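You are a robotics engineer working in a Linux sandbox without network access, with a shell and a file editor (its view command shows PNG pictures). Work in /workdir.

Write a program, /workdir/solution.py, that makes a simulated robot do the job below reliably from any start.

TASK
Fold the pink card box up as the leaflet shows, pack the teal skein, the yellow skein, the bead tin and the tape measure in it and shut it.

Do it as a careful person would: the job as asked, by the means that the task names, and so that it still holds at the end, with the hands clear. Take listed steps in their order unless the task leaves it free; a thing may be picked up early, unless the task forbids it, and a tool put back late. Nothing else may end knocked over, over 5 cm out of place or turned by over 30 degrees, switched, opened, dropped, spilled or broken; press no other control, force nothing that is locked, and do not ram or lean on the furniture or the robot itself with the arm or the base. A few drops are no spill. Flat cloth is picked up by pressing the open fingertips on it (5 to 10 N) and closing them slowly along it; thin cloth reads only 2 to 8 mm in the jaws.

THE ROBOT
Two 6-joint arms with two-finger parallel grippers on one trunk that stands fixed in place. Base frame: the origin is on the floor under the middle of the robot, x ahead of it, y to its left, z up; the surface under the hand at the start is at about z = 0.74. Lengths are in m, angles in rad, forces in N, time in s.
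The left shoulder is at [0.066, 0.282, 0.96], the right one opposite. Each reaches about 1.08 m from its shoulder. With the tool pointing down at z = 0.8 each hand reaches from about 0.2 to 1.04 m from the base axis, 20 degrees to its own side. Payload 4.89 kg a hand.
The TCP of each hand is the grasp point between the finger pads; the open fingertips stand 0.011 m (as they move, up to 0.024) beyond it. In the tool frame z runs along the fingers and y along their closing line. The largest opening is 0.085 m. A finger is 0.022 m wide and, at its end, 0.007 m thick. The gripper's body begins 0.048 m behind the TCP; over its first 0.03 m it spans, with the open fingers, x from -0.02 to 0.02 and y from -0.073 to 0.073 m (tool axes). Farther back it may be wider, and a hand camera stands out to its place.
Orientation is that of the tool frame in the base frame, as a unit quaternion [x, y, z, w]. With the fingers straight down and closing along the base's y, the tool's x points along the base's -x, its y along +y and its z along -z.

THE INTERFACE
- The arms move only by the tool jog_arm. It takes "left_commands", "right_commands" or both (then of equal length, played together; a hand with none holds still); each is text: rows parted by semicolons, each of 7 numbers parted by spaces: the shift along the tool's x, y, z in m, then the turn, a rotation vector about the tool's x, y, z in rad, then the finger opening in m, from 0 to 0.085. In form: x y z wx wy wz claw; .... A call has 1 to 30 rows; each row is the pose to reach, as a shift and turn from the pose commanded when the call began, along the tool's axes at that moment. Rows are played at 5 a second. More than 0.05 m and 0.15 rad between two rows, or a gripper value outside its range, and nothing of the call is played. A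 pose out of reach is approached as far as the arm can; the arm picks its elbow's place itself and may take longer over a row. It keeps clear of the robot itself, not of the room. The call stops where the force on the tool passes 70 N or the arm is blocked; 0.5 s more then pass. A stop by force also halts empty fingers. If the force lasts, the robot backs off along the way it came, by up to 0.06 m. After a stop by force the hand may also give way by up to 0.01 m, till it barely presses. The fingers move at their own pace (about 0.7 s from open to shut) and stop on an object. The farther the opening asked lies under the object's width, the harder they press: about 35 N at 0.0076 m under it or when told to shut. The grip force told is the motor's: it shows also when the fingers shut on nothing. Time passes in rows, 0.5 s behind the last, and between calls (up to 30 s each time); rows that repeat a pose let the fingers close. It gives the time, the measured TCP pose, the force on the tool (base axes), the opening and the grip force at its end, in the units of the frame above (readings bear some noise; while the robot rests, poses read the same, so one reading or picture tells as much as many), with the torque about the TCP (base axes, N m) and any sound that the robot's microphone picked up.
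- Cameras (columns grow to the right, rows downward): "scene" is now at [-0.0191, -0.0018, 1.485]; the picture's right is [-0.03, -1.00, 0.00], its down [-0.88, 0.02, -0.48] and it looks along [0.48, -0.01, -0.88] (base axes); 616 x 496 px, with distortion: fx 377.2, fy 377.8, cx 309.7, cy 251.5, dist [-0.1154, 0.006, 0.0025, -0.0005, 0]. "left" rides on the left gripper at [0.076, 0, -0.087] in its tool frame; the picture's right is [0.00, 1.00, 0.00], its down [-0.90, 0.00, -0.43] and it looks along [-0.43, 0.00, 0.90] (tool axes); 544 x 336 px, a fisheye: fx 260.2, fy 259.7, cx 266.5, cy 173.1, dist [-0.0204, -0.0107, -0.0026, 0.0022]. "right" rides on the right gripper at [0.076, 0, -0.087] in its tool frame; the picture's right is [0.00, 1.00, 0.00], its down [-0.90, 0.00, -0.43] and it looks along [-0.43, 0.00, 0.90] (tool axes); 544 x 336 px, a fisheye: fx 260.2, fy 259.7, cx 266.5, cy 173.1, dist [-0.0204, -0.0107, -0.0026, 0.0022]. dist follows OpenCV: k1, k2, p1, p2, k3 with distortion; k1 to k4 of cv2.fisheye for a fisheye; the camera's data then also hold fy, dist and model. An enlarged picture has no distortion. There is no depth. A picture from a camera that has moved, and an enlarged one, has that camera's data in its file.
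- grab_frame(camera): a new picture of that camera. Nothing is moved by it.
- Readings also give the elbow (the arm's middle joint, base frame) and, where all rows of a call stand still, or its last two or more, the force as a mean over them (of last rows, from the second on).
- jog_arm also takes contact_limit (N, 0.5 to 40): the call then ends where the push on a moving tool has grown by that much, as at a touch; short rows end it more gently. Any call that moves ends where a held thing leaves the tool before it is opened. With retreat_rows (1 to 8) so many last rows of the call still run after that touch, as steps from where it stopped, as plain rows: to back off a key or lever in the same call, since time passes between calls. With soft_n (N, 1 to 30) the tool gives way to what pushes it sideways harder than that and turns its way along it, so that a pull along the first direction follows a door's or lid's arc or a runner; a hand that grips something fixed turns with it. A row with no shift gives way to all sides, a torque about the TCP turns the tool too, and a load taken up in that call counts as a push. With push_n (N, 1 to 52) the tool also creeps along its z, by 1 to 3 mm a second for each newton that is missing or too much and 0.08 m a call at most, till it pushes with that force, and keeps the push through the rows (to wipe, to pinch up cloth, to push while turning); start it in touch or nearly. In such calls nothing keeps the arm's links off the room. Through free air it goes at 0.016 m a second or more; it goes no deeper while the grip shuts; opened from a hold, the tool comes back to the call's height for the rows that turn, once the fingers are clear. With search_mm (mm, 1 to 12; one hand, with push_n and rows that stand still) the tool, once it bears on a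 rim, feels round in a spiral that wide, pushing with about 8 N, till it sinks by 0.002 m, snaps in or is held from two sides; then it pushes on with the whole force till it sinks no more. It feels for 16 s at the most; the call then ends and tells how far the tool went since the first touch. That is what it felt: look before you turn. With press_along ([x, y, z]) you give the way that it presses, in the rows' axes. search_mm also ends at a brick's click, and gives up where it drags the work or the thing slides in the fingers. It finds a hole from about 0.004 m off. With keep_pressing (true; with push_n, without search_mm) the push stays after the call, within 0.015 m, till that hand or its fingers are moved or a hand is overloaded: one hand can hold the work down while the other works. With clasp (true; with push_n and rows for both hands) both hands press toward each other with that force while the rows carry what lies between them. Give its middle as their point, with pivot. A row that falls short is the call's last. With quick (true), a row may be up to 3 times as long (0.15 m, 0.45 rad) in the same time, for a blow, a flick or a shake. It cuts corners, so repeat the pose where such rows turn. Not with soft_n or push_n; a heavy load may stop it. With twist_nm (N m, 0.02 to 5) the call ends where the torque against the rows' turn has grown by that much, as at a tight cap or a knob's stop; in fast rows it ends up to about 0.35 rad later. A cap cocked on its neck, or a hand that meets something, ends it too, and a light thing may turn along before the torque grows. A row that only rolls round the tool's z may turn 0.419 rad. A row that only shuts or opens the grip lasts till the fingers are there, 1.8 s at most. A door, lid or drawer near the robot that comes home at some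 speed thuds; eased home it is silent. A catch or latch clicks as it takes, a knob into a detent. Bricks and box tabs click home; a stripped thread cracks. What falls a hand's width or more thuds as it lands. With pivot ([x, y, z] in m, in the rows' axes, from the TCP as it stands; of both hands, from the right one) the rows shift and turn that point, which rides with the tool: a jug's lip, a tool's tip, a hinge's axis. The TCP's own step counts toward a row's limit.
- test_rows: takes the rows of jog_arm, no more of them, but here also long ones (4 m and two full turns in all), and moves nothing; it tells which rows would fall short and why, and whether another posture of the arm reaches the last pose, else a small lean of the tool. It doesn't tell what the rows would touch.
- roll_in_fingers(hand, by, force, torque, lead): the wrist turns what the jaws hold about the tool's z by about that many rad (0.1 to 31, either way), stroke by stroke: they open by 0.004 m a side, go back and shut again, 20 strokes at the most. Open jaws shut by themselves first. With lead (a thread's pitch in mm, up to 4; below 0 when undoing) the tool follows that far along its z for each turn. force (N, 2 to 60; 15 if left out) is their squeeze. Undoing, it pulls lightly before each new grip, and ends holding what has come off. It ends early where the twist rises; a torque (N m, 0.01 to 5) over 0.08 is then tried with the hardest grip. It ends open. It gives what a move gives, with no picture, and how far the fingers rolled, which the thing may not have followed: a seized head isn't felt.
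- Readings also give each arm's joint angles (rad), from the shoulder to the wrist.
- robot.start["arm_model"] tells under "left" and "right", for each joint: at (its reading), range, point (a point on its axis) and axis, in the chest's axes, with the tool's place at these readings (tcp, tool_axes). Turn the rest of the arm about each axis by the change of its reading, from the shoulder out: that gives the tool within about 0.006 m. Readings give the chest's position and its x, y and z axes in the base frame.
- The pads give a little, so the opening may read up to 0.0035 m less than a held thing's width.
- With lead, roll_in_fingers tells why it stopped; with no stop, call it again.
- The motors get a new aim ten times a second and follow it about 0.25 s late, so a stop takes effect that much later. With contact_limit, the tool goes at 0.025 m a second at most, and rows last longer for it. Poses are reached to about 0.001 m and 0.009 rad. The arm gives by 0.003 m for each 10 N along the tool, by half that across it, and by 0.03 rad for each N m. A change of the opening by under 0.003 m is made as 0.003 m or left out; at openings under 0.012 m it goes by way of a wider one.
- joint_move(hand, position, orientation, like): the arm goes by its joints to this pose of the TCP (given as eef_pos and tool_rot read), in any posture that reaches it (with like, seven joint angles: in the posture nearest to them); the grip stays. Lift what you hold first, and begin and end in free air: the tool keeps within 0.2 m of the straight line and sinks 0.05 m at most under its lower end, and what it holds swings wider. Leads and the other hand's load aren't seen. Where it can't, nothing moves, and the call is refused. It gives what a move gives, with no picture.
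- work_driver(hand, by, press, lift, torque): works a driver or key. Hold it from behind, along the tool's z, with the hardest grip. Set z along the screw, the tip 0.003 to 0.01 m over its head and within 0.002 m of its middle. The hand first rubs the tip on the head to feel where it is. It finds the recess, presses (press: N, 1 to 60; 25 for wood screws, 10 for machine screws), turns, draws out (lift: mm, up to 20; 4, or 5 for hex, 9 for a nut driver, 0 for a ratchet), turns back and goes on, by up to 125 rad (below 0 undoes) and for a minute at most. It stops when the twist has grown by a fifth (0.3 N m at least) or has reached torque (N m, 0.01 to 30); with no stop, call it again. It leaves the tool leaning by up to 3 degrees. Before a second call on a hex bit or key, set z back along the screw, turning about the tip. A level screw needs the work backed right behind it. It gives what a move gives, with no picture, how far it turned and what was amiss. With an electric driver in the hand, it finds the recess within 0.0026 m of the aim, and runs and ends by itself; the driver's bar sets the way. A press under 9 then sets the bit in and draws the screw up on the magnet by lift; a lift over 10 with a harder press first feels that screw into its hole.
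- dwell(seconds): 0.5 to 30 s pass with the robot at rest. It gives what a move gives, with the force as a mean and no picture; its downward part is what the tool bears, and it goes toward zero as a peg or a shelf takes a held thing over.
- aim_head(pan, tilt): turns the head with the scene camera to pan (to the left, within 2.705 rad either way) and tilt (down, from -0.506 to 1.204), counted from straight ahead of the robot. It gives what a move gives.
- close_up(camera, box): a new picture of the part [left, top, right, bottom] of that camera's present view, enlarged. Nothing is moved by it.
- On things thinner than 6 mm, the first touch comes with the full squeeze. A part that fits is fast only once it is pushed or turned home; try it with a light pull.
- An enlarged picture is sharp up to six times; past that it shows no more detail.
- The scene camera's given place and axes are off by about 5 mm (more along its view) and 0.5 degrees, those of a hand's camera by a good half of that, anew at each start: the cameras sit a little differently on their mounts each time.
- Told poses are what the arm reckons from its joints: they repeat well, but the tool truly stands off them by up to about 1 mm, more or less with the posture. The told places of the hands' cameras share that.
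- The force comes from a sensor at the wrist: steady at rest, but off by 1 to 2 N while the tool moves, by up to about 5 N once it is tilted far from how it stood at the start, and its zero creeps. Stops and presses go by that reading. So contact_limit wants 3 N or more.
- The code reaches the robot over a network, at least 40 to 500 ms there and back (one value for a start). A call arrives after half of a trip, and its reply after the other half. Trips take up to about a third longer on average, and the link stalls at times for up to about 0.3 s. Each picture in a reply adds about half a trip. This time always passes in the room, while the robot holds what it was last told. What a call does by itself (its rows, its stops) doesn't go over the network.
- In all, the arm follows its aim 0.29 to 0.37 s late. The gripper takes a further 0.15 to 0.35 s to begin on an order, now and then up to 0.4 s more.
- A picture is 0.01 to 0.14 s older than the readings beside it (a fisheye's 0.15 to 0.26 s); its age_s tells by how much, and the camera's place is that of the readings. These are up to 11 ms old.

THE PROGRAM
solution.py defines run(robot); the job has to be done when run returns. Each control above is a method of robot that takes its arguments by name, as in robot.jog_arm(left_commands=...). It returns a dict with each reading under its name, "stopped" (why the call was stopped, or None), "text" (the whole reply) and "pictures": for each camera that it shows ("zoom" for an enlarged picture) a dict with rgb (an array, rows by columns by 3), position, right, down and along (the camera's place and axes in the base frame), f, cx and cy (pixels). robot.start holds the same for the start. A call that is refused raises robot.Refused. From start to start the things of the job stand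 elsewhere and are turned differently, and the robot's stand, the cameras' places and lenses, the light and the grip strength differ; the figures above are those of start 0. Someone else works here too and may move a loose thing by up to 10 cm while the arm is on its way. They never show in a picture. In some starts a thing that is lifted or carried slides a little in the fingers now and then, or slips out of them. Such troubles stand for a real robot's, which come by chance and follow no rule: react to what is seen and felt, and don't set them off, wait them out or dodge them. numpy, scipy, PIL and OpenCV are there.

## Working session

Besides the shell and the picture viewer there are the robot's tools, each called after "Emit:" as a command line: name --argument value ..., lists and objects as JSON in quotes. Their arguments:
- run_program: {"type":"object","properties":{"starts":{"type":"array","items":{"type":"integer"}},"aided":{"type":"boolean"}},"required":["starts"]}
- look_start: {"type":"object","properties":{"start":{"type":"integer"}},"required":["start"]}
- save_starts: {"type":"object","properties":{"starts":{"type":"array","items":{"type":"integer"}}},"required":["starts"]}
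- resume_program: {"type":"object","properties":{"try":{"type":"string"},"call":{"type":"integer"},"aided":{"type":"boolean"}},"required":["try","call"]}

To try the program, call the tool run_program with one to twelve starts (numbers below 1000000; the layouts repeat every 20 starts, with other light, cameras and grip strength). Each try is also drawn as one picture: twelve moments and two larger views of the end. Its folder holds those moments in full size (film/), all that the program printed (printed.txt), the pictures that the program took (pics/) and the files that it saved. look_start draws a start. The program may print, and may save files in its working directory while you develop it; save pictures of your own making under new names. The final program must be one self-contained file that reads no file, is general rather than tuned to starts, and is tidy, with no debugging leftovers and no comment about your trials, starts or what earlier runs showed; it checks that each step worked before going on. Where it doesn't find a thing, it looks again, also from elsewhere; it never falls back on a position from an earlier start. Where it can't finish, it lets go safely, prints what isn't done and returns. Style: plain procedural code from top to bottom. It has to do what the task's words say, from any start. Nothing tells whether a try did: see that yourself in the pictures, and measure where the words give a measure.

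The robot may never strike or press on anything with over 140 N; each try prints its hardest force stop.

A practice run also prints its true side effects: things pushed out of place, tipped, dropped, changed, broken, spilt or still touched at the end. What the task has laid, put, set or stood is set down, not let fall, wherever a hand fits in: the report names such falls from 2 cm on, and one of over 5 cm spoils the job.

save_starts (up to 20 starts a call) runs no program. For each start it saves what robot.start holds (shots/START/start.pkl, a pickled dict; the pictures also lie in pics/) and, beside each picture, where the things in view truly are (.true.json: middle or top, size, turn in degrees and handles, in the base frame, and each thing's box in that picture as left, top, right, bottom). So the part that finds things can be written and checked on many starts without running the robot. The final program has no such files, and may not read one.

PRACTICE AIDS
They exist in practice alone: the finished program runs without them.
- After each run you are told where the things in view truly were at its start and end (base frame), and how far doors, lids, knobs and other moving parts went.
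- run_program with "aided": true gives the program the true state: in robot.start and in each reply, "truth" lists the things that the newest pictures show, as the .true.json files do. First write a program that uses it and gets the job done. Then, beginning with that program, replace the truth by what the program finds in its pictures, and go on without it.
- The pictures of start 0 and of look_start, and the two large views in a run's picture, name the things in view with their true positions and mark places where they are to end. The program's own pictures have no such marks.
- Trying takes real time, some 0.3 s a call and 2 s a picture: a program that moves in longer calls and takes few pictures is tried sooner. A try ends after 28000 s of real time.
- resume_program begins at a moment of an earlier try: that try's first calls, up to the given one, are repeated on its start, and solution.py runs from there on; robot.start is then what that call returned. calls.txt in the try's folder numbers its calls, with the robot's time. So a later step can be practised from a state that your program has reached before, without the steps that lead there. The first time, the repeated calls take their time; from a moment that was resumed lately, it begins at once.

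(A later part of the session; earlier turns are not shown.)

View /workdir/dev/m0.png

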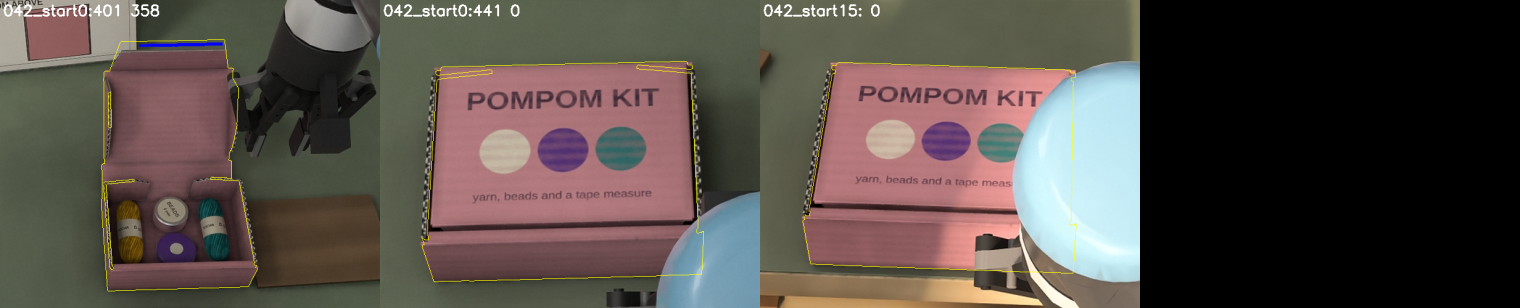

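```bash
cd /workdir && wc -l src/*.py && cat src/p1_model.py src/p2_motion.py
```

```text
  121 src/p1_model.py
  213 src/p2_motion.py
  204 src/p3_vision.py
   79 src/p4_place.py
  330 src/p5_fold.py
  212 src/p6_pack.py
   60 src/p7_shut.py
   68 src/p9_run.py
 1287 total
"""Fold the pink card box as its leaflet shows, pack the kit into it and shut it.

Lengths are in mm, angles in degrees and forces in N. The box frame has its origin on
the table under the middle of the base, Y toward the lid, X to the right as seen from
the front wall and Z up. A panel's angle is 0 when flat and 90 when folded square.
"""
import re

import cv2
import numpy as np
from scipy import ndimage, sparse
from scipy.sparse.csgraph import dijkstra
from scipy.spatial.transform import Rotation

HANDS = ("left", "right")
SIGN = {"left": -1, "right": 1}
SIDE = {-1: "left", 1: "right"}
UP = np.array([0.0, 0.0, 1.0])

S = {}      # the robot, its last readings, the hands' aims and the map of the table
FIT = {}    # all that is fitted to pictures: the box's pose and angles, the cameras' errors


class Failed(Exception):
    """A step went wrong."""


def unit(vector):
    return np.asarray(vector, float) / np.linalg.norm(vector)


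def heading(azimuth):
    return np.array([np.cos(np.radians(azimuth)), np.sin(np.radians(azimuth)), 0.0])


def turned(axis, angle):
    return Rotation.from_rotvec(np.asarray(axis) * np.radians(angle)).as_matrix()


def wrapped(angle):
    return (angle + 180) % 360 - 180


def rectangle(x0, x1, y0, y1):
    return [(x0, y0), (x1, y0), (x1, y1), (x0, y1)]


# ---------------------------------------------------------------- the box

def panel_table():
    """name: (parent, point on the crease, azimuth away from it, outline on the flat blank).

    The first edge of each outline is the panel's crease.
    """
    panels = {
        "base": (None, (0, 0), 0, rectangle(-81.5, 81.5, -61.5, 61.5)),
        "front": ("base", (0, -61.5), 270, rectangle(-83, 83, -61.5, -109.4)),
        "top": ("front", (0, -109.4), 270, rectangle(-79, 79, -109.4, -116.7)),
        "inner": ("top", (0, -116.7), 270, [(-79, -116.7), (79, -116.7), (76, -162.5), (-76, -162.5)]),
        "back": ("base", (0, 61.5), 90, rectangle(-81.5, 81.5, 61.5, 109.3)),
        "lid": ("back", (0, 109.3), 90, rectangle(-78, 78, 109.3, 222.4)),
        "flap": ("lid", (0, 222.4), 90, [(-72, 222.4), (72, 222.4), (61, 262.5), (-61, 262.5)]),
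    }
    for hand, s in SIGN.items():
        half = {
            " side": ("base", (81.5, 0), 90 - 90 * s, [(81.5, -59), (81.5, 59), (130, 59), (130, -59)]),
            " front ear": (hand + " side", (0, -58), 270,
                           [(84, -58), (128.5, -58), (128.5, -98), (118.5, -118), (84, -118)]),
            " back ear": (hand + " side", (0, 58), 90,
                          [(84, 58), (128.5, 58), (128.5, 94), (118.5, 114), (84, 114)]),
            " wing": ("lid", (77, 0), 90 - 90 * s,
                      [(77, 116), (77, 215.5), (117.3, 201), (117.3, 160), (108.5, 142), (97, 127.5)]),
            " tab": ("inner", (0, -162.5), 270, rectangle(28, 61.5, -162.5, -165.5)),
        }
        for name, (parent, (x, y), azimuth, outline) in half.items():
            panels[hand + name] = (parent, (s * x, y), azimuth, [(s * a, b) for a, b in outline])
    return panels


PANELS = panel_table()
HALF_CARD = 1.5


def box_frame(fit=FIT):
    return np.array([fit["x"], fit["y"], fit["z"]]), turned(UP, fit["yaw"])


def in_world(point):
    origin, axes = box_frame()
    return origin + axes @ point


def panel_frames(fit):
    """Where each panel's middle plane is: name -> (origin, axes) of its flat coordinates."""
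    origin, axes = box_frame(fit)
    frames = {None: (origin + UP * HALF_CARD, axes)}
    for name, (parent, crease, azimuth, _) in PANELS.items():
        origin, axes = frames[parent]
        fold = turned(heading(azimuth - 90), fit[name])
        crease = np.array([*crease, 0.0])
        frames[name] = (origin + axes @ (crease - fold @ crease), axes @ fold)
    return frames


def box_faces(fit):
    """The card's surfaces as (corners, outward normal, is pink); cut edges are not pink."""
    frames, faces = panel_frames(fit), []
    for name, (parent, _, _, outline) in PANELS.items():
        origin, axes = frames[name]
        corners = origin + np.array(outline, float) @ axes[:, :2].T
        for normal, before in ((side * axes[:, 2], side * frames[parent][1][:, 2]) for side in (1, -1)):
            faces.append((corners + HALF_CARD * normal, normal, True))
            if parent:
                crease = np.vstack([corners[:2] + HALF_CARD * normal, corners[1::-1] + HALF_CARD * before])
                faces.append((crease, normal + before, True))
        if name.endswith((" ear", " side", " wing")):
            edge = corners[1:3] if name.endswith(" ear") else corners[2:4]
            lift = HALF_CARD * axes[:, 2]
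            faces.append((np.vstack([edge + lift, edge[::-1] - lift]), edge.mean(0) - corners.mean(0), False))
    return faces


# ---------------------------------------------------------------- moving the hands
# A pose is (TCP position, tool axes as columns, finger opening) in the robot's frame.

STIFFNESS = 2.6     # N per mm that a fingertip gives
WRIST_RANGE = 168   # how far the last joint may turn either way
HAND_POINTS = np.array([(0, 0, 0), (0, 45, -65), (0, -45, -65), (76, 0, -100), (-35, 0, -105),
                        (0, 0, -130), (0, 0, -185), (0, 0, -240)])


def call(name, **arguments):
    reply = getattr(S["robot"], name)(**arguments)
    if "left_eef_pos" in reply:
        S["reading"] = reply
    S["clicks"] += sum(line.count("click") for line in reply["text"].splitlines() if "heard" in line)
    return reply


def measured(hand):
    reading = S["reading"]
    return (1000 * np.array(reading[hand + "_eef_pos"]),
            Rotation.from_quat(reading[hand + "_tool_rot"]).as_matrix(),
            float(np.clip(1000 * reading[hand + "_width"], 0, 85)))


def force(hand):
    """The force on the hand, in the box frame."""
    return box_frame()[1].T @ (S["reading"][hand + "_ft_force"] - S["tare"][hand])


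def tip_depth(opening):
    """How far the fingertips stand beyond the TCP."""
    return np.sqrt(57.5 ** 2 - (opening / 2 - 5.7) ** 2) - 33


def tip_of(pose):
    return pose[0] + pose[1][:, 2] * tip_depth(pose[2])


def tool_axes(fingers, camera):
    z = unit(fingers)
    x = unit(camera - z * np.dot(camera, z))
    return np.column_stack([x, np.cross(z, x), z])


def leaning(angle, azimuth):
    """Where the fingers point when the hand leans from the vertical toward the azimuth."""
    return -heading(azimuth) * np.sin(np.radians(angle)) - UP * np.cos(np.radians(angle))


def world_pose(tip, fingers, camera, opening=0.0):
    """The pose with the fingertips' middle at tip and the camera on the given side."""
    axes = tool_axes(fingers, camera)
    return tip - axes[:, 2] * tip_depth(opening), axes, opening


def box_pose(tip, fingers, camera, opening=0.0):
    """The same, given in the box frame."""
    axes = box_frame()[1]
    return world_pose(in_world(tip), axes @ fingers, axes @ camera, opening)


def panel_pose(fit, panel, tip, fingers, camera, opening):
    """The same, given on the flat blank and folded along with the panel."""
    origin, axes = panel_frames(fit)[panel]
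    return world_pose(origin + axes @ tip, axes @ fingers, axes @ camera, opening)


def edge_pose(point, azimuth, lean, opening=0.0, spin=0):
    """Leaning toward the azimuth, the fingertips' inner edge at the point, the camera spun away from outside."""
    outward = heading(azimuth) * np.cos(np.radians(lean)) - UP * np.sin(np.radians(lean))
    return box_pose(point + 11 * outward, leaning(lean, azimuth), heading(azimuth + spin), opening)


def shifted(pose, offset):
    """The pose moved by an offset in the box frame."""
    return pose[0] + box_frame()[1] @ offset, pose[1], pose[2]


def opened(pose, opening):
    return pose[0], pose[1], opening


def raised(pose, height):
    """The pose with its fingertips at least so high over the table."""
    return shifted(pose, UP * max(0, FIT["z"] + height - tip_of(pose)[2]))


def arm_foot(hand):
    return np.array([60.0, -420.0 * SIGN[hand]])


def wrist_middle(hand, position, fingers):
    """The tool's axes when the last joint is in the middle of its range."""
    x, y = (position - 242 * fingers)[:2] - arm_foot(hand)
    azimuth = np.degrees(np.arctan2(y, x) - SIGN[hand] * np.arcsin(min(1, 134 / np.hypot(x, y))))
    return tool_axes(fingers, np.cross(heading(azimuth + 90), fingers))


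def wrist_angle(hand, pose):
    x = wrist_middle(hand, pose[0], pose[1][:, 2]).T @ pose[1][:, 0]
    return np.degrees(np.arctan2(x[1], x[0]))


def route(hand, goal, swerve):
    """Poses from the hand's aim to the goal that swerve to its own side and keep the last joint off its stops."""
    start, poses = S["aim"][hand], []
    first, last = wrist_angle(hand, start), wrist_angle(hand, goal)
    for share in np.linspace(0, 1, 11):
        position = start[0] + share * (goal[0] - start[0]) - heading(90) * SIGN[hand] * swerve * np.sin(np.pi * share)
        fingers = unit(start[1][:, 2] + share * (goal[1][:, 2] - start[1][:, 2]))
        axes = wrist_middle(hand, position, fingers) @ turned(UP, first + share * (last - first))
        poses.append((position, axes, start[2] + min(1, 2 * share) * (goal[2] - start[2])))
    return poses


def hand_gap(poses):
    left, right = (position + HAND_POINTS @ axes.T for position, axes, _ in poses)
    return np.linalg.norm(left[:, None] - right, axis=2).min()


def in_steps(paths, step, turn):
    """Equally long lists of poses for the hands, no more than step and turn apart."""
    rows, last = {hand: [] for hand in paths}, {hand: S["aim"][hand] for hand in paths}
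    for i in range(max(map(len, paths.values()))):
        goals = {hand: path[min(i, len(path) - 1)] for hand, path in paths.items()}
        turns = {hand: Rotation.from_matrix(last[hand][1].T @ goals[hand][1]).as_rotvec(degrees=True)
                 for hand in paths}
        count = max(max(np.linalg.norm(goals[hand][0] - last[hand][0]) / step,
                        np.linalg.norm(turns[hand]) / turn, 1) for hand in paths)
        for share in np.linspace(0, 1, int(np.ceil(count)) + 1)[1:]:
            for hand in paths:
                (position, axes, opening), goal = last[hand], goals[hand]
                rows[hand].append((position + share * (goal[0] - position), axes @ turned(turns[hand], share),
                                   opening + share * (goal[2] - opening)))
        last = goals
    return rows


def row_text(hand, poses):
    origin, axes, _ = S["aim"][hand]
    rows = [(*axes.T @ (position - origin) / 1000, *Rotation.from_matrix(axes.T @ turn).as_rotvec(),
             np.clip(opening, 0, 85) / 1000) for position, turn, opening in poses]
    return "; ".join(" ".join(f"{value:.5f}" for value in row) for row in rows)


def take_stock(hands):
    """Count further moves from where these hands really are."""
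    for hand in hands:
        S["aim"][hand] = opened(measured(hand), S["aim"][hand][2])


def move(paths, step=30, turn=7.5, carrying=False, **options):
    """Lead the hands together through their lists of poses; True if a touch ended it early."""
    for _ in range(20):
        rows, aims = in_steps(paths, step, turn), dict(S["aim"])
        stopped = call("jog_arm", **{hand + "_commands": row_text(hand, poses[:30]) for hand, poses in rows.items()},
                       **options)["stopped"]
        if not stopped:
            S["aim"].update({hand: poses[:30][-1] for hand, poses in rows.items()})
            paths = {hand: poses[30:] for hand, poses in rows.items() if poses[30:]}
            if not paths:
                return False
            continue
        done = int(re.match(r"\D*(\d*)", stopped).group(1) or 1)
        S["aim"].update({hand: poses[:done][-1] for hand, poses in rows.items()})
        take_stock(HANDS)
        if "left the tool" not in stopped and "contact_limit" in options:
            return True
        if "left the tool" not in stopped or carrying:
            raise Failed(stopped)
        # The fingertips merely came off the card. Go on, and give the other hand its aim back.
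        paths = {hand: rows[hand][done:] or rows[hand][-1:] if hand in rows else [aims[hand]] for hand in HANDS}
    raise Failed("the arm keeps stopping")


def check_arrival(goals):
    take_stock(goals)
    for hand, goal in goals.items():
        if np.linalg.norm(S["aim"][hand][0] - goal[0]) > 8:
            raise Failed(f"the {hand} hand did not reach its place")


def travel(goals, height, carrying=False):
    """Take the hands up to the height, across and down to their goals."""
    lifts = {hand: [raised(S["aim"][hand], height)] for hand in goals}
    if any(lift[0][0][2] > S["aim"][hand][0][2] + 2 for hand, lift in lifts.items()):
        move(lifts, carrying=carrying)
    for swerve in range(0, 161, 40):
        routes = {hand: route(hand, raised(goal, height), swerve) for hand, goal in goals.items()}
        gaps = [hand_gap(poses) for poses in zip(*(routes.get(hand, [S["aim"][hand]] * 11) for hand in HANDS))]
        if min(gaps) >= min(95, gaps[0] - 2, gaps[-1] - 2):
            break
    wide = any(abs(wrist_angle(hand, goal) - wrist_angle(hand, S["aim"][hand])) > 140 for hand, goal in goals.items())
    if wide:
        move({hand: poses[1:6] for hand, poses in routes.items()}, step=40, carrying=carrying)
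    move({hand: routes[hand][6 if wide else 1:] + [goal] * 3 for hand, goal in goals.items()}, step=40, carrying=carrying)
    check_arrival(goals)


def hover():
    """A height at which the fingertips pass over the box."""
    return max(70, box_corners()[:, 2].max() - FIT["z"] + 25)


def rise(*hands):
    move({hand: [raised(S["aim"][hand], hover())] for hand in hands}, step=20)


def park(*hands):
    """Take the hands high up to their own sides, out of the head camera's view of the work."""
    travel({hand: world_pose(np.array([470, -290 * SIGN[hand], FIT["z"] + 320]), -UP, heading(180), 50)
            for hand in hands}, hover())
```

```bash
cd /workdir && cat src/p3_vision.py src/p4_place.py
```

```text
# ---------------------------------------------------------------- seeing
# A view is an undistorted picture with its camera's data and its colours sorted out.

CELL = 5                                    # of the map of the table
MAP_X = np.arange(50, 1200, CELL)
MAP_Y = np.arange(-650, 651, CELL)
POSE = ["x", "y", "yaw"]
CAMERA_ERRORS = {(camera, number): doubt * (1 if number < 3 else 0.1)       # three shifts, three turns
                 for camera, doubt in (("scene", 5), ("left", 3), ("right", 3)) for number in range(6)}


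def colours(rgb):
    """Two hues that hardly change with the light: green to magenta, and blue to red."""
    red, green, blue = np.log(cv2.GaussianBlur(rgb.astype("f4"), (0, 0), 0.8) + 4).transpose(2, 0, 1)
    return (red + blue) / 2 - green, (red - blue) / 2


def disc(radius):
    return cv2.getStructuringElement(cv2.MORPH_ELLIPSE, (2 * int(round(radius)) + 1,) * 2)


def sort_colours(view, target):
    """Mark card and table; whatever else is more than a thin line counts as unknown."""
    view["scale"] = view["f"] / np.linalg.norm(target - view["position"])
    magenta, warm = colours(view["rgb"])
    bright = cv2.GaussianBlur(view["rgb"], (0, 0), 0.8).max(2)
    usual = (warm > -0.08) & (warm < 0.33)
    green = usual & (magenta + warm / 4 < -0.055) & (magenta > -0.25) & (bright < 245)
    pink = np.clip((magenta - 0.04) / 0.06, 0, 1) * usual
    view["green"], view["card"] = green, largest_patch(pink > 0.5)
    # The hands and arms reflect the colours round them, but dimmer and paler.
    level, tint = (np.median(image[green]) if green.any() else 0 for image in (bright, magenta))
    view["table"] = green & (bright > 0.5 * level) & (magenta < 0.72 * tint)
    view["pink"] = (pink * (bright > 0.45 * level)).astype("f4")
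    other = ((view["pink"] < 0.5) & ~view["table"]).astype("u1")
    other = cv2.morphologyEx(other, cv2.MORPH_OPEN, disc(max(2, 3 * view["scale"])))
    view["known"] = 1 - cv2.dilate(other, disc(3)).astype("f4")
    return view


def camera_axes(picture):
    return np.column_stack([picture[axis] for axis in ("right", "down", "along")])


def take_view(camera, box, target):
    picture = call("close_up", camera=camera, box=[int(edge) for edge in box])["pictures"]["zoom"]
    view = {"camera": camera, "rgb": picture["rgb"], "f": picture["f"], "centre": (picture["cx"], picture["cy"]),
            "position": 1000 * np.array(picture["position"]), "axes": camera_axes(picture),
            "mount": np.eye(3) if camera == "scene" else measured(camera)[1]}
    return sort_colours(view, target)


def scene_view(points=None):
    """The head camera's picture of these points, or all that it sees."""
    picture = S["first"]["scene"]
    size = np.array(picture["rgb"].shape[1::-1])
    if points is None:
        return take_view("scene", [0, 0, *size], np.array([550, 0, FIT["z"]]))
    lens = np.array([[picture["f"], 0, picture["cx"]], [0, picture["f"], picture["cy"]], [0, 0, 1]])
    rays = (points / 1000 - picture["position"]) @ camera_axes(picture)
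    pixels = cv2.projectPoints(rays, np.zeros(3), np.zeros(3), lens, np.array(picture["dist"]))[0][:, 0]
    low, high = np.clip(pixels.min(0) - 12, 0, size - 40), np.clip(pixels.max(0) + 12, 40, size)
    return take_view("scene", [*low, *high], points.mean(0))


def hand_view(hand, target):
    height, width = S["first"][hand]["rgb"].shape[:2]
    return take_view(hand, [0.12 * width, 0, 0.86 * width, height], target)


def camera_place(view, fit):
    """The camera's position and axes, corrected by the errors of its mount."""
    error, mount = np.array([fit[view["camera"], i] for i in range(6)]), view["mount"]
    return view["position"] + mount @ error[:3], turned(mount @ error[3:], 1) @ view["axes"]


def project(view, points, fit=FIT):
    position, axes = camera_place(view, fit)
    rays = (points - position) @ axes
    return view["f"] * rays[..., :2] / np.maximum(rays[..., 2:], 10) + view["centre"]


def from_above(view, image, xs, ys, height):
    """The image as it lies on a level plane: rows along the robot's x, columns along its y."""
    points = np.stack(np.broadcast_arrays(xs[:, None], ys[None], FIT["z"] + height), -1)
    return cv2.remap(image.astype("f4"), project(view, points).astype("f4"), None, cv2.INTER_LINEAR)


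def drawn(view, fit):
    """How pink the view would be with the box as in fit."""
    position, axes = camera_place(view, fit)
    height, width = view["pink"].shape
    image = np.zeros((2 * height, 2 * width), "u1")
    for corners, normal, pink in sorted(box_faces(fit), key=lambda face: face[0][:, 2].mean()):
        if normal @ (position - corners[0]) > 0:
            rays = (corners - position) @ axes
            pixels = view["f"] * rays[:, :2] / np.maximum(rays[:, 2:], 10) + view["centre"]
            cv2.fillConvexPoly(image, np.round(32 * pixels + 8).astype("i4"), 255 * pink, cv2.LINE_8, 4)
    return cv2.resize(image, (width, height), interpolation=cv2.INTER_AREA).astype("f4") / 255


def softened(view, image, blur):
    """The known part of the image, blurred by so many mm and thinned out."""
    size = max(1.0, blur * view["scale"])
    every = int(size)
    return cv2.GaussianBlur(image * view["known"], (0, 0), size)[::every, ::every].ravel() * every


def slope(view, key, blur):
    """How the softened drawing changes with one entry of FIT."""
    camera, number = key if isinstance(key, tuple) else (view["camera"], 0)
    if camera != view["camera"]:
        return 0 * softened(view, view["pink"], blur)
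    step = blur * (0.06 if number > 2 and camera == "scene" else 0.2 if number > 2 or key == "yaw" else 0.5)
    before, after = (drawn(view, {**FIT, key: FIT[key] + way * step}) for way in (-1, 1))
    return softened(view, after - before, blur) / (2 * step)


def refine(views, keys, blurs=(6, 3, 1.2), doubts=None):
    """Adjust these entries of FIT till the drawn box matches the views, from coarse to fine.

    doubts says for some keys how far they can be off their present values.
    """
    prior = np.array([FIT[key] for key in keys])
    weight = 10 * np.array([(doubts or {}).get(key, 300.0) for key in keys]) ** -2
    for blur in blurs:
        slopes = [np.column_stack([slope(view, key, blur) for key in keys]) for view in views]
        for _ in range(4):
            normal, pull = np.diag(weight), weight * (prior - [FIT[key] for key in keys])
            for view, jacobian in zip(views, slopes):
                normal = normal + jacobian.T @ jacobian
                pull = pull + jacobian.T @ softened(view, view["pink"] - drawn(view, FIT), blur)
            for key, change in zip(keys, np.linalg.solve(normal, pull)):
                FIT[key] += change


def scan(views, panel):
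    """Set the panel to the angle, out of all, that matches the views best."""
    def misfit(angle):
        return sum(np.sum(softened(view, view["pink"] - drawn(view, {**FIT, panel: angle}), 2) ** 2) for view in views)
    FIT[panel] = min([FIT[panel], *range(0, 125, 6)], key=misfit)


def check_match(views):
    """Fail if bare table shows where the box is taken to be."""
    for view in views:
        bare = ((drawn(view, FIT) > 0.5) & view["table"]).astype("u1")
        area = cv2.erode(bare, disc(3 * view["scale"])).sum() / view["scale"] ** 2
        S["match"] = np.maximum(S.get("match", [0]), area)  #DEV
        if area > 250:
            raise Failed("the box does not look as it should")


def largest_patch(mask):
    labels = ndimage.label(mask)[0]
    return labels == 1 + np.bincount(labels.ravel(), minlength=2)[1:].argmax()


def search_box(view, turn):
    """Find the box anywhere on the table, folded as in FIT and turned from there by no more than turn."""
    evidence = from_above(view, view["pink"] - view["table"], MAP_X, MAP_Y, 3)
    near, best = np.arange(-300, 301, CELL), (-np.inf,)
    for yaw in wrapped(FIT["yaw"] + np.arange(-turn, turn, 4)):
        shape = from_above(view, drawn(view, {**FIT, "yaw": yaw}), FIT["x"] + near, FIT["y"] + near, 3)
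        shape = 1.5 * shape - 0.5 * cv2.dilate(shape, disc(4))
        scores = cv2.filter2D(evidence, -1, shape, borderType=cv2.BORDER_CONSTANT)
        row, column = np.unravel_index(scores.argmax(), scores.shape)
        best = max(best, (scores.max(), float(MAP_X[row]), float(MAP_Y[column]), float(yaw)))
    FIT.update(zip(POSE, best[1:]))
    refine([view], POSE, (12, 6))
    if np.sum(view["card"] * drawn(view, FIT)) < 0.7 * view["card"].sum():
        raise Failed("the box is not to be found")


def box_corners():
    return np.vstack([corners for corners, _, _ in box_faces(FIT)])


def expect(angles):
    """Note where these panels should come to rest; the next look measures them anew."""
    FIT.update(angles)
    S["unsure"] += [panel for panel in angles if panel not in S["unsure"]]


def look():
    """Fit the box to new pictures."""
    corners, before = box_corners(), [FIT[key] for key in POSE]
    views = [scene_view(corners)]
    for hand in HANDS:
        tip = tip_of(measured(hand))
        if np.linalg.norm(corners - tip, axis=1).min() < 170:
            view = hand_view(hand, np.array([*tip[:2], FIT["z"] + 20]))
            if ((corners - view["position"]) @ view["axes"][:, 2]).min() > 10:
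                views.append(view)
    for panel in S["unsure"]:
        scan(views, panel)
    loose = [panel for panel in PANELS if (panel in S["unsure"] or FIT[panel] > 3) and panel not in S["locked"]]
    refine(views, POSE + loose, (6, 2.5, 1.2), dict.fromkeys(loose, 2.5))
    S["views"] = views  #DEV
    check_match(views)
    if np.linalg.norm(np.subtract([FIT[key] for key in POSE], before) * [1, 1, 3]) > 25:
        raise Failed("the box has been moved")
    S["unsure"] = []


# ---------------------------------------------------------------- choosing where to work
# A place is what a stage of the work needs round the box, in the box frame: bare table
# for the fingers, free room, the farthest wrist position and the nearest base position.

PLACES = {
    "tray": {"table": [rectangle(-170, 170, -33, 33), rectangle(-135, 135, -120, 120), rectangle(-30, 30, -193, 0)],
             "room": [], "wrist": 158, "nearest": 375},
    "lid": {"table": [rectangle(-157, 157, 155, 205), rectangle(-33, 33, -30, 303)],
            "room": [], "wrist": 325, "nearest": 310},
    "shut": {"table": [rectangle(-85, 85, -62, 62)],
             "room": [rectangle(-85, 85, 0, 235), rectangle(-125, 125, 90, 190)], "wrist": 307, "nearest": 375},
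}
REACH = 895     # of the wrist from the arm's foot, with the fingers pointing down
YAWS = np.arange(-180, 180, 5)


def chart_table(view):
    """Note the table's front edge and, for each cell, the distance to the nearest obstacle."""
    table, plain = (from_above(view, mask, MAP_X, MAP_Y, 0) for mask in (view["table"], view["green"] | view["card"]))
    S["edge"] = MAP_X[np.argmax(table[:, abs(MAP_Y) < 450].mean(1) > 0.25)]
    plain[MAP_X < S["edge"] + 20] = 1
    blocked = cv2.morphologyEx((cv2.GaussianBlur(plain, (0, 0), 0.8) < 0.4).astype("u1"), cv2.MORPH_OPEN, disc(2))
    clear = largest_patch(blocked == 0)
    S["room"] = CELL * (ndimage.distance_transform_edt(clear) - ndimage.distance_transform_edt(~clear)).astype("f4")
    S["ends"] = MAP_Y[np.flatnonzero(clear[MAP_X > S["edge"] + 40].sum(0) > 20)[[0, -1]]]


def least_under(chart, outlines):
    """For each pose of the box (x and y in steps of two cells, yaw), the chart's least value on the outlines."""
    layers = []
    for yaw in YAWS:
        stencil = np.zeros((141, 141), "u1")
        for outline in outlines:
            cells = np.array(outline, float) @ turned(UP, yaw)[:2, :2].T / CELL + 70
            cv2.polylines(stencil, [np.round(cells[:, ::-1]).astype("i4")], True, 1)
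        layers.append(cv2.erode(chart, stencil, borderType=cv2.BORDER_REPLICATE)[::2, ::2])
    return np.stack(layers, -1)


def footprint():
    """The outlines, in the box frame, of the panels that are low enough to meet something."""
    faces = box_faces({**FIT, "x": 0, "y": 0, "z": 0, "yaw": 0})
    return [corners[:, :2] for corners, _, _ in faces if corners[:, 2].min() < 30]


def plan_slide(place):
    """Poses (x, y, yaw) that take the box round the obstacles to the place; none if it is there."""
    x, y, yaw = np.meshgrid(MAP_X[::2], MAP_Y[::2], YAWS, indexing="ij")
    needs, backward = PLACES[place], np.stack([-np.sin(np.radians(yaw)), np.cos(np.radians(yaw))])
    clearance = least_under(S["room"], footprint())
    wrist = np.stack([x, y]) + needs["wrist"] * backward
    margin = np.minimum.reduce([
        least_under(np.minimum(S["room"], (MAP_X[:, None] - S["edge"]).astype("f4")), needs["table"]),
        least_under(S["room"], needs["room"] + footprint()),
        REACH - np.hypot(wrist[0] - arm_foot("left")[0], arm_foot("left")[1] - abs(wrist[1])),
        x - needs["nearest"], 160 - abs(y), 50 - 4 * abs(wrapped(yaw + 90))])
    start = (abs(x[:, 0, 0] - FIT["x"]).argmin(), abs(y[0, :, 0] - FIT["y"]).argmin(),
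             abs(wrapped(YAWS - FIT["yaw"])).argmin())
    if margin[start] >= min(5, margin.max() - 5):
        return []
    overhang = S["edge"] + 50 - (x + 40 * backward[0])
    toll = 1 + np.exp(np.minimum(np.maximum(20 - clearance, overhang), 90) / 6)
    index = np.arange(x.size).reshape(x.shape)
    pairs = np.hstack([np.stack([a.ravel(), b.ravel()]) for a, b in (
        (index[1:], index[:-1]), (index[:, 1:], index[:, :-1]), (index, np.roll(index, 1, 2)))])
    graph = sparse.csr_matrix((toll.ravel()[pairs].sum(0), pairs), (x.size, x.size))
    costs, before = dijkstra(graph, directed=False, indices=index[start], return_predecessors=True)
    worth = np.minimum(margin, 25) - 0.2 * abs(wrapped(yaw + 90)) - 0.02 * abs(y)
    nodes = [(worth.ravel() - np.log1p(costs)).argmax()]
    while before[nodes[0]] >= 0:
        nodes.insert(0, before[nodes[0]])
    path = np.column_stack([x.ravel()[nodes], y.ravel()[nodes], yaw.ravel()[nodes]]).astype(float)
    S["debug"] = (margin.ravel()[nodes[-1]], clearance.ravel()[nodes].min(), clearance[start], margin[start])  #DEV
    path[0] = [FIT[key] for key in POSE]
    path[:, 2] = np.unwrap(path[:, 2], period=360)
    path[1:-1] = ndimage.uniform_filter1d(path, 3, axis=0)[1:-1]
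    return list(path[1:])
```

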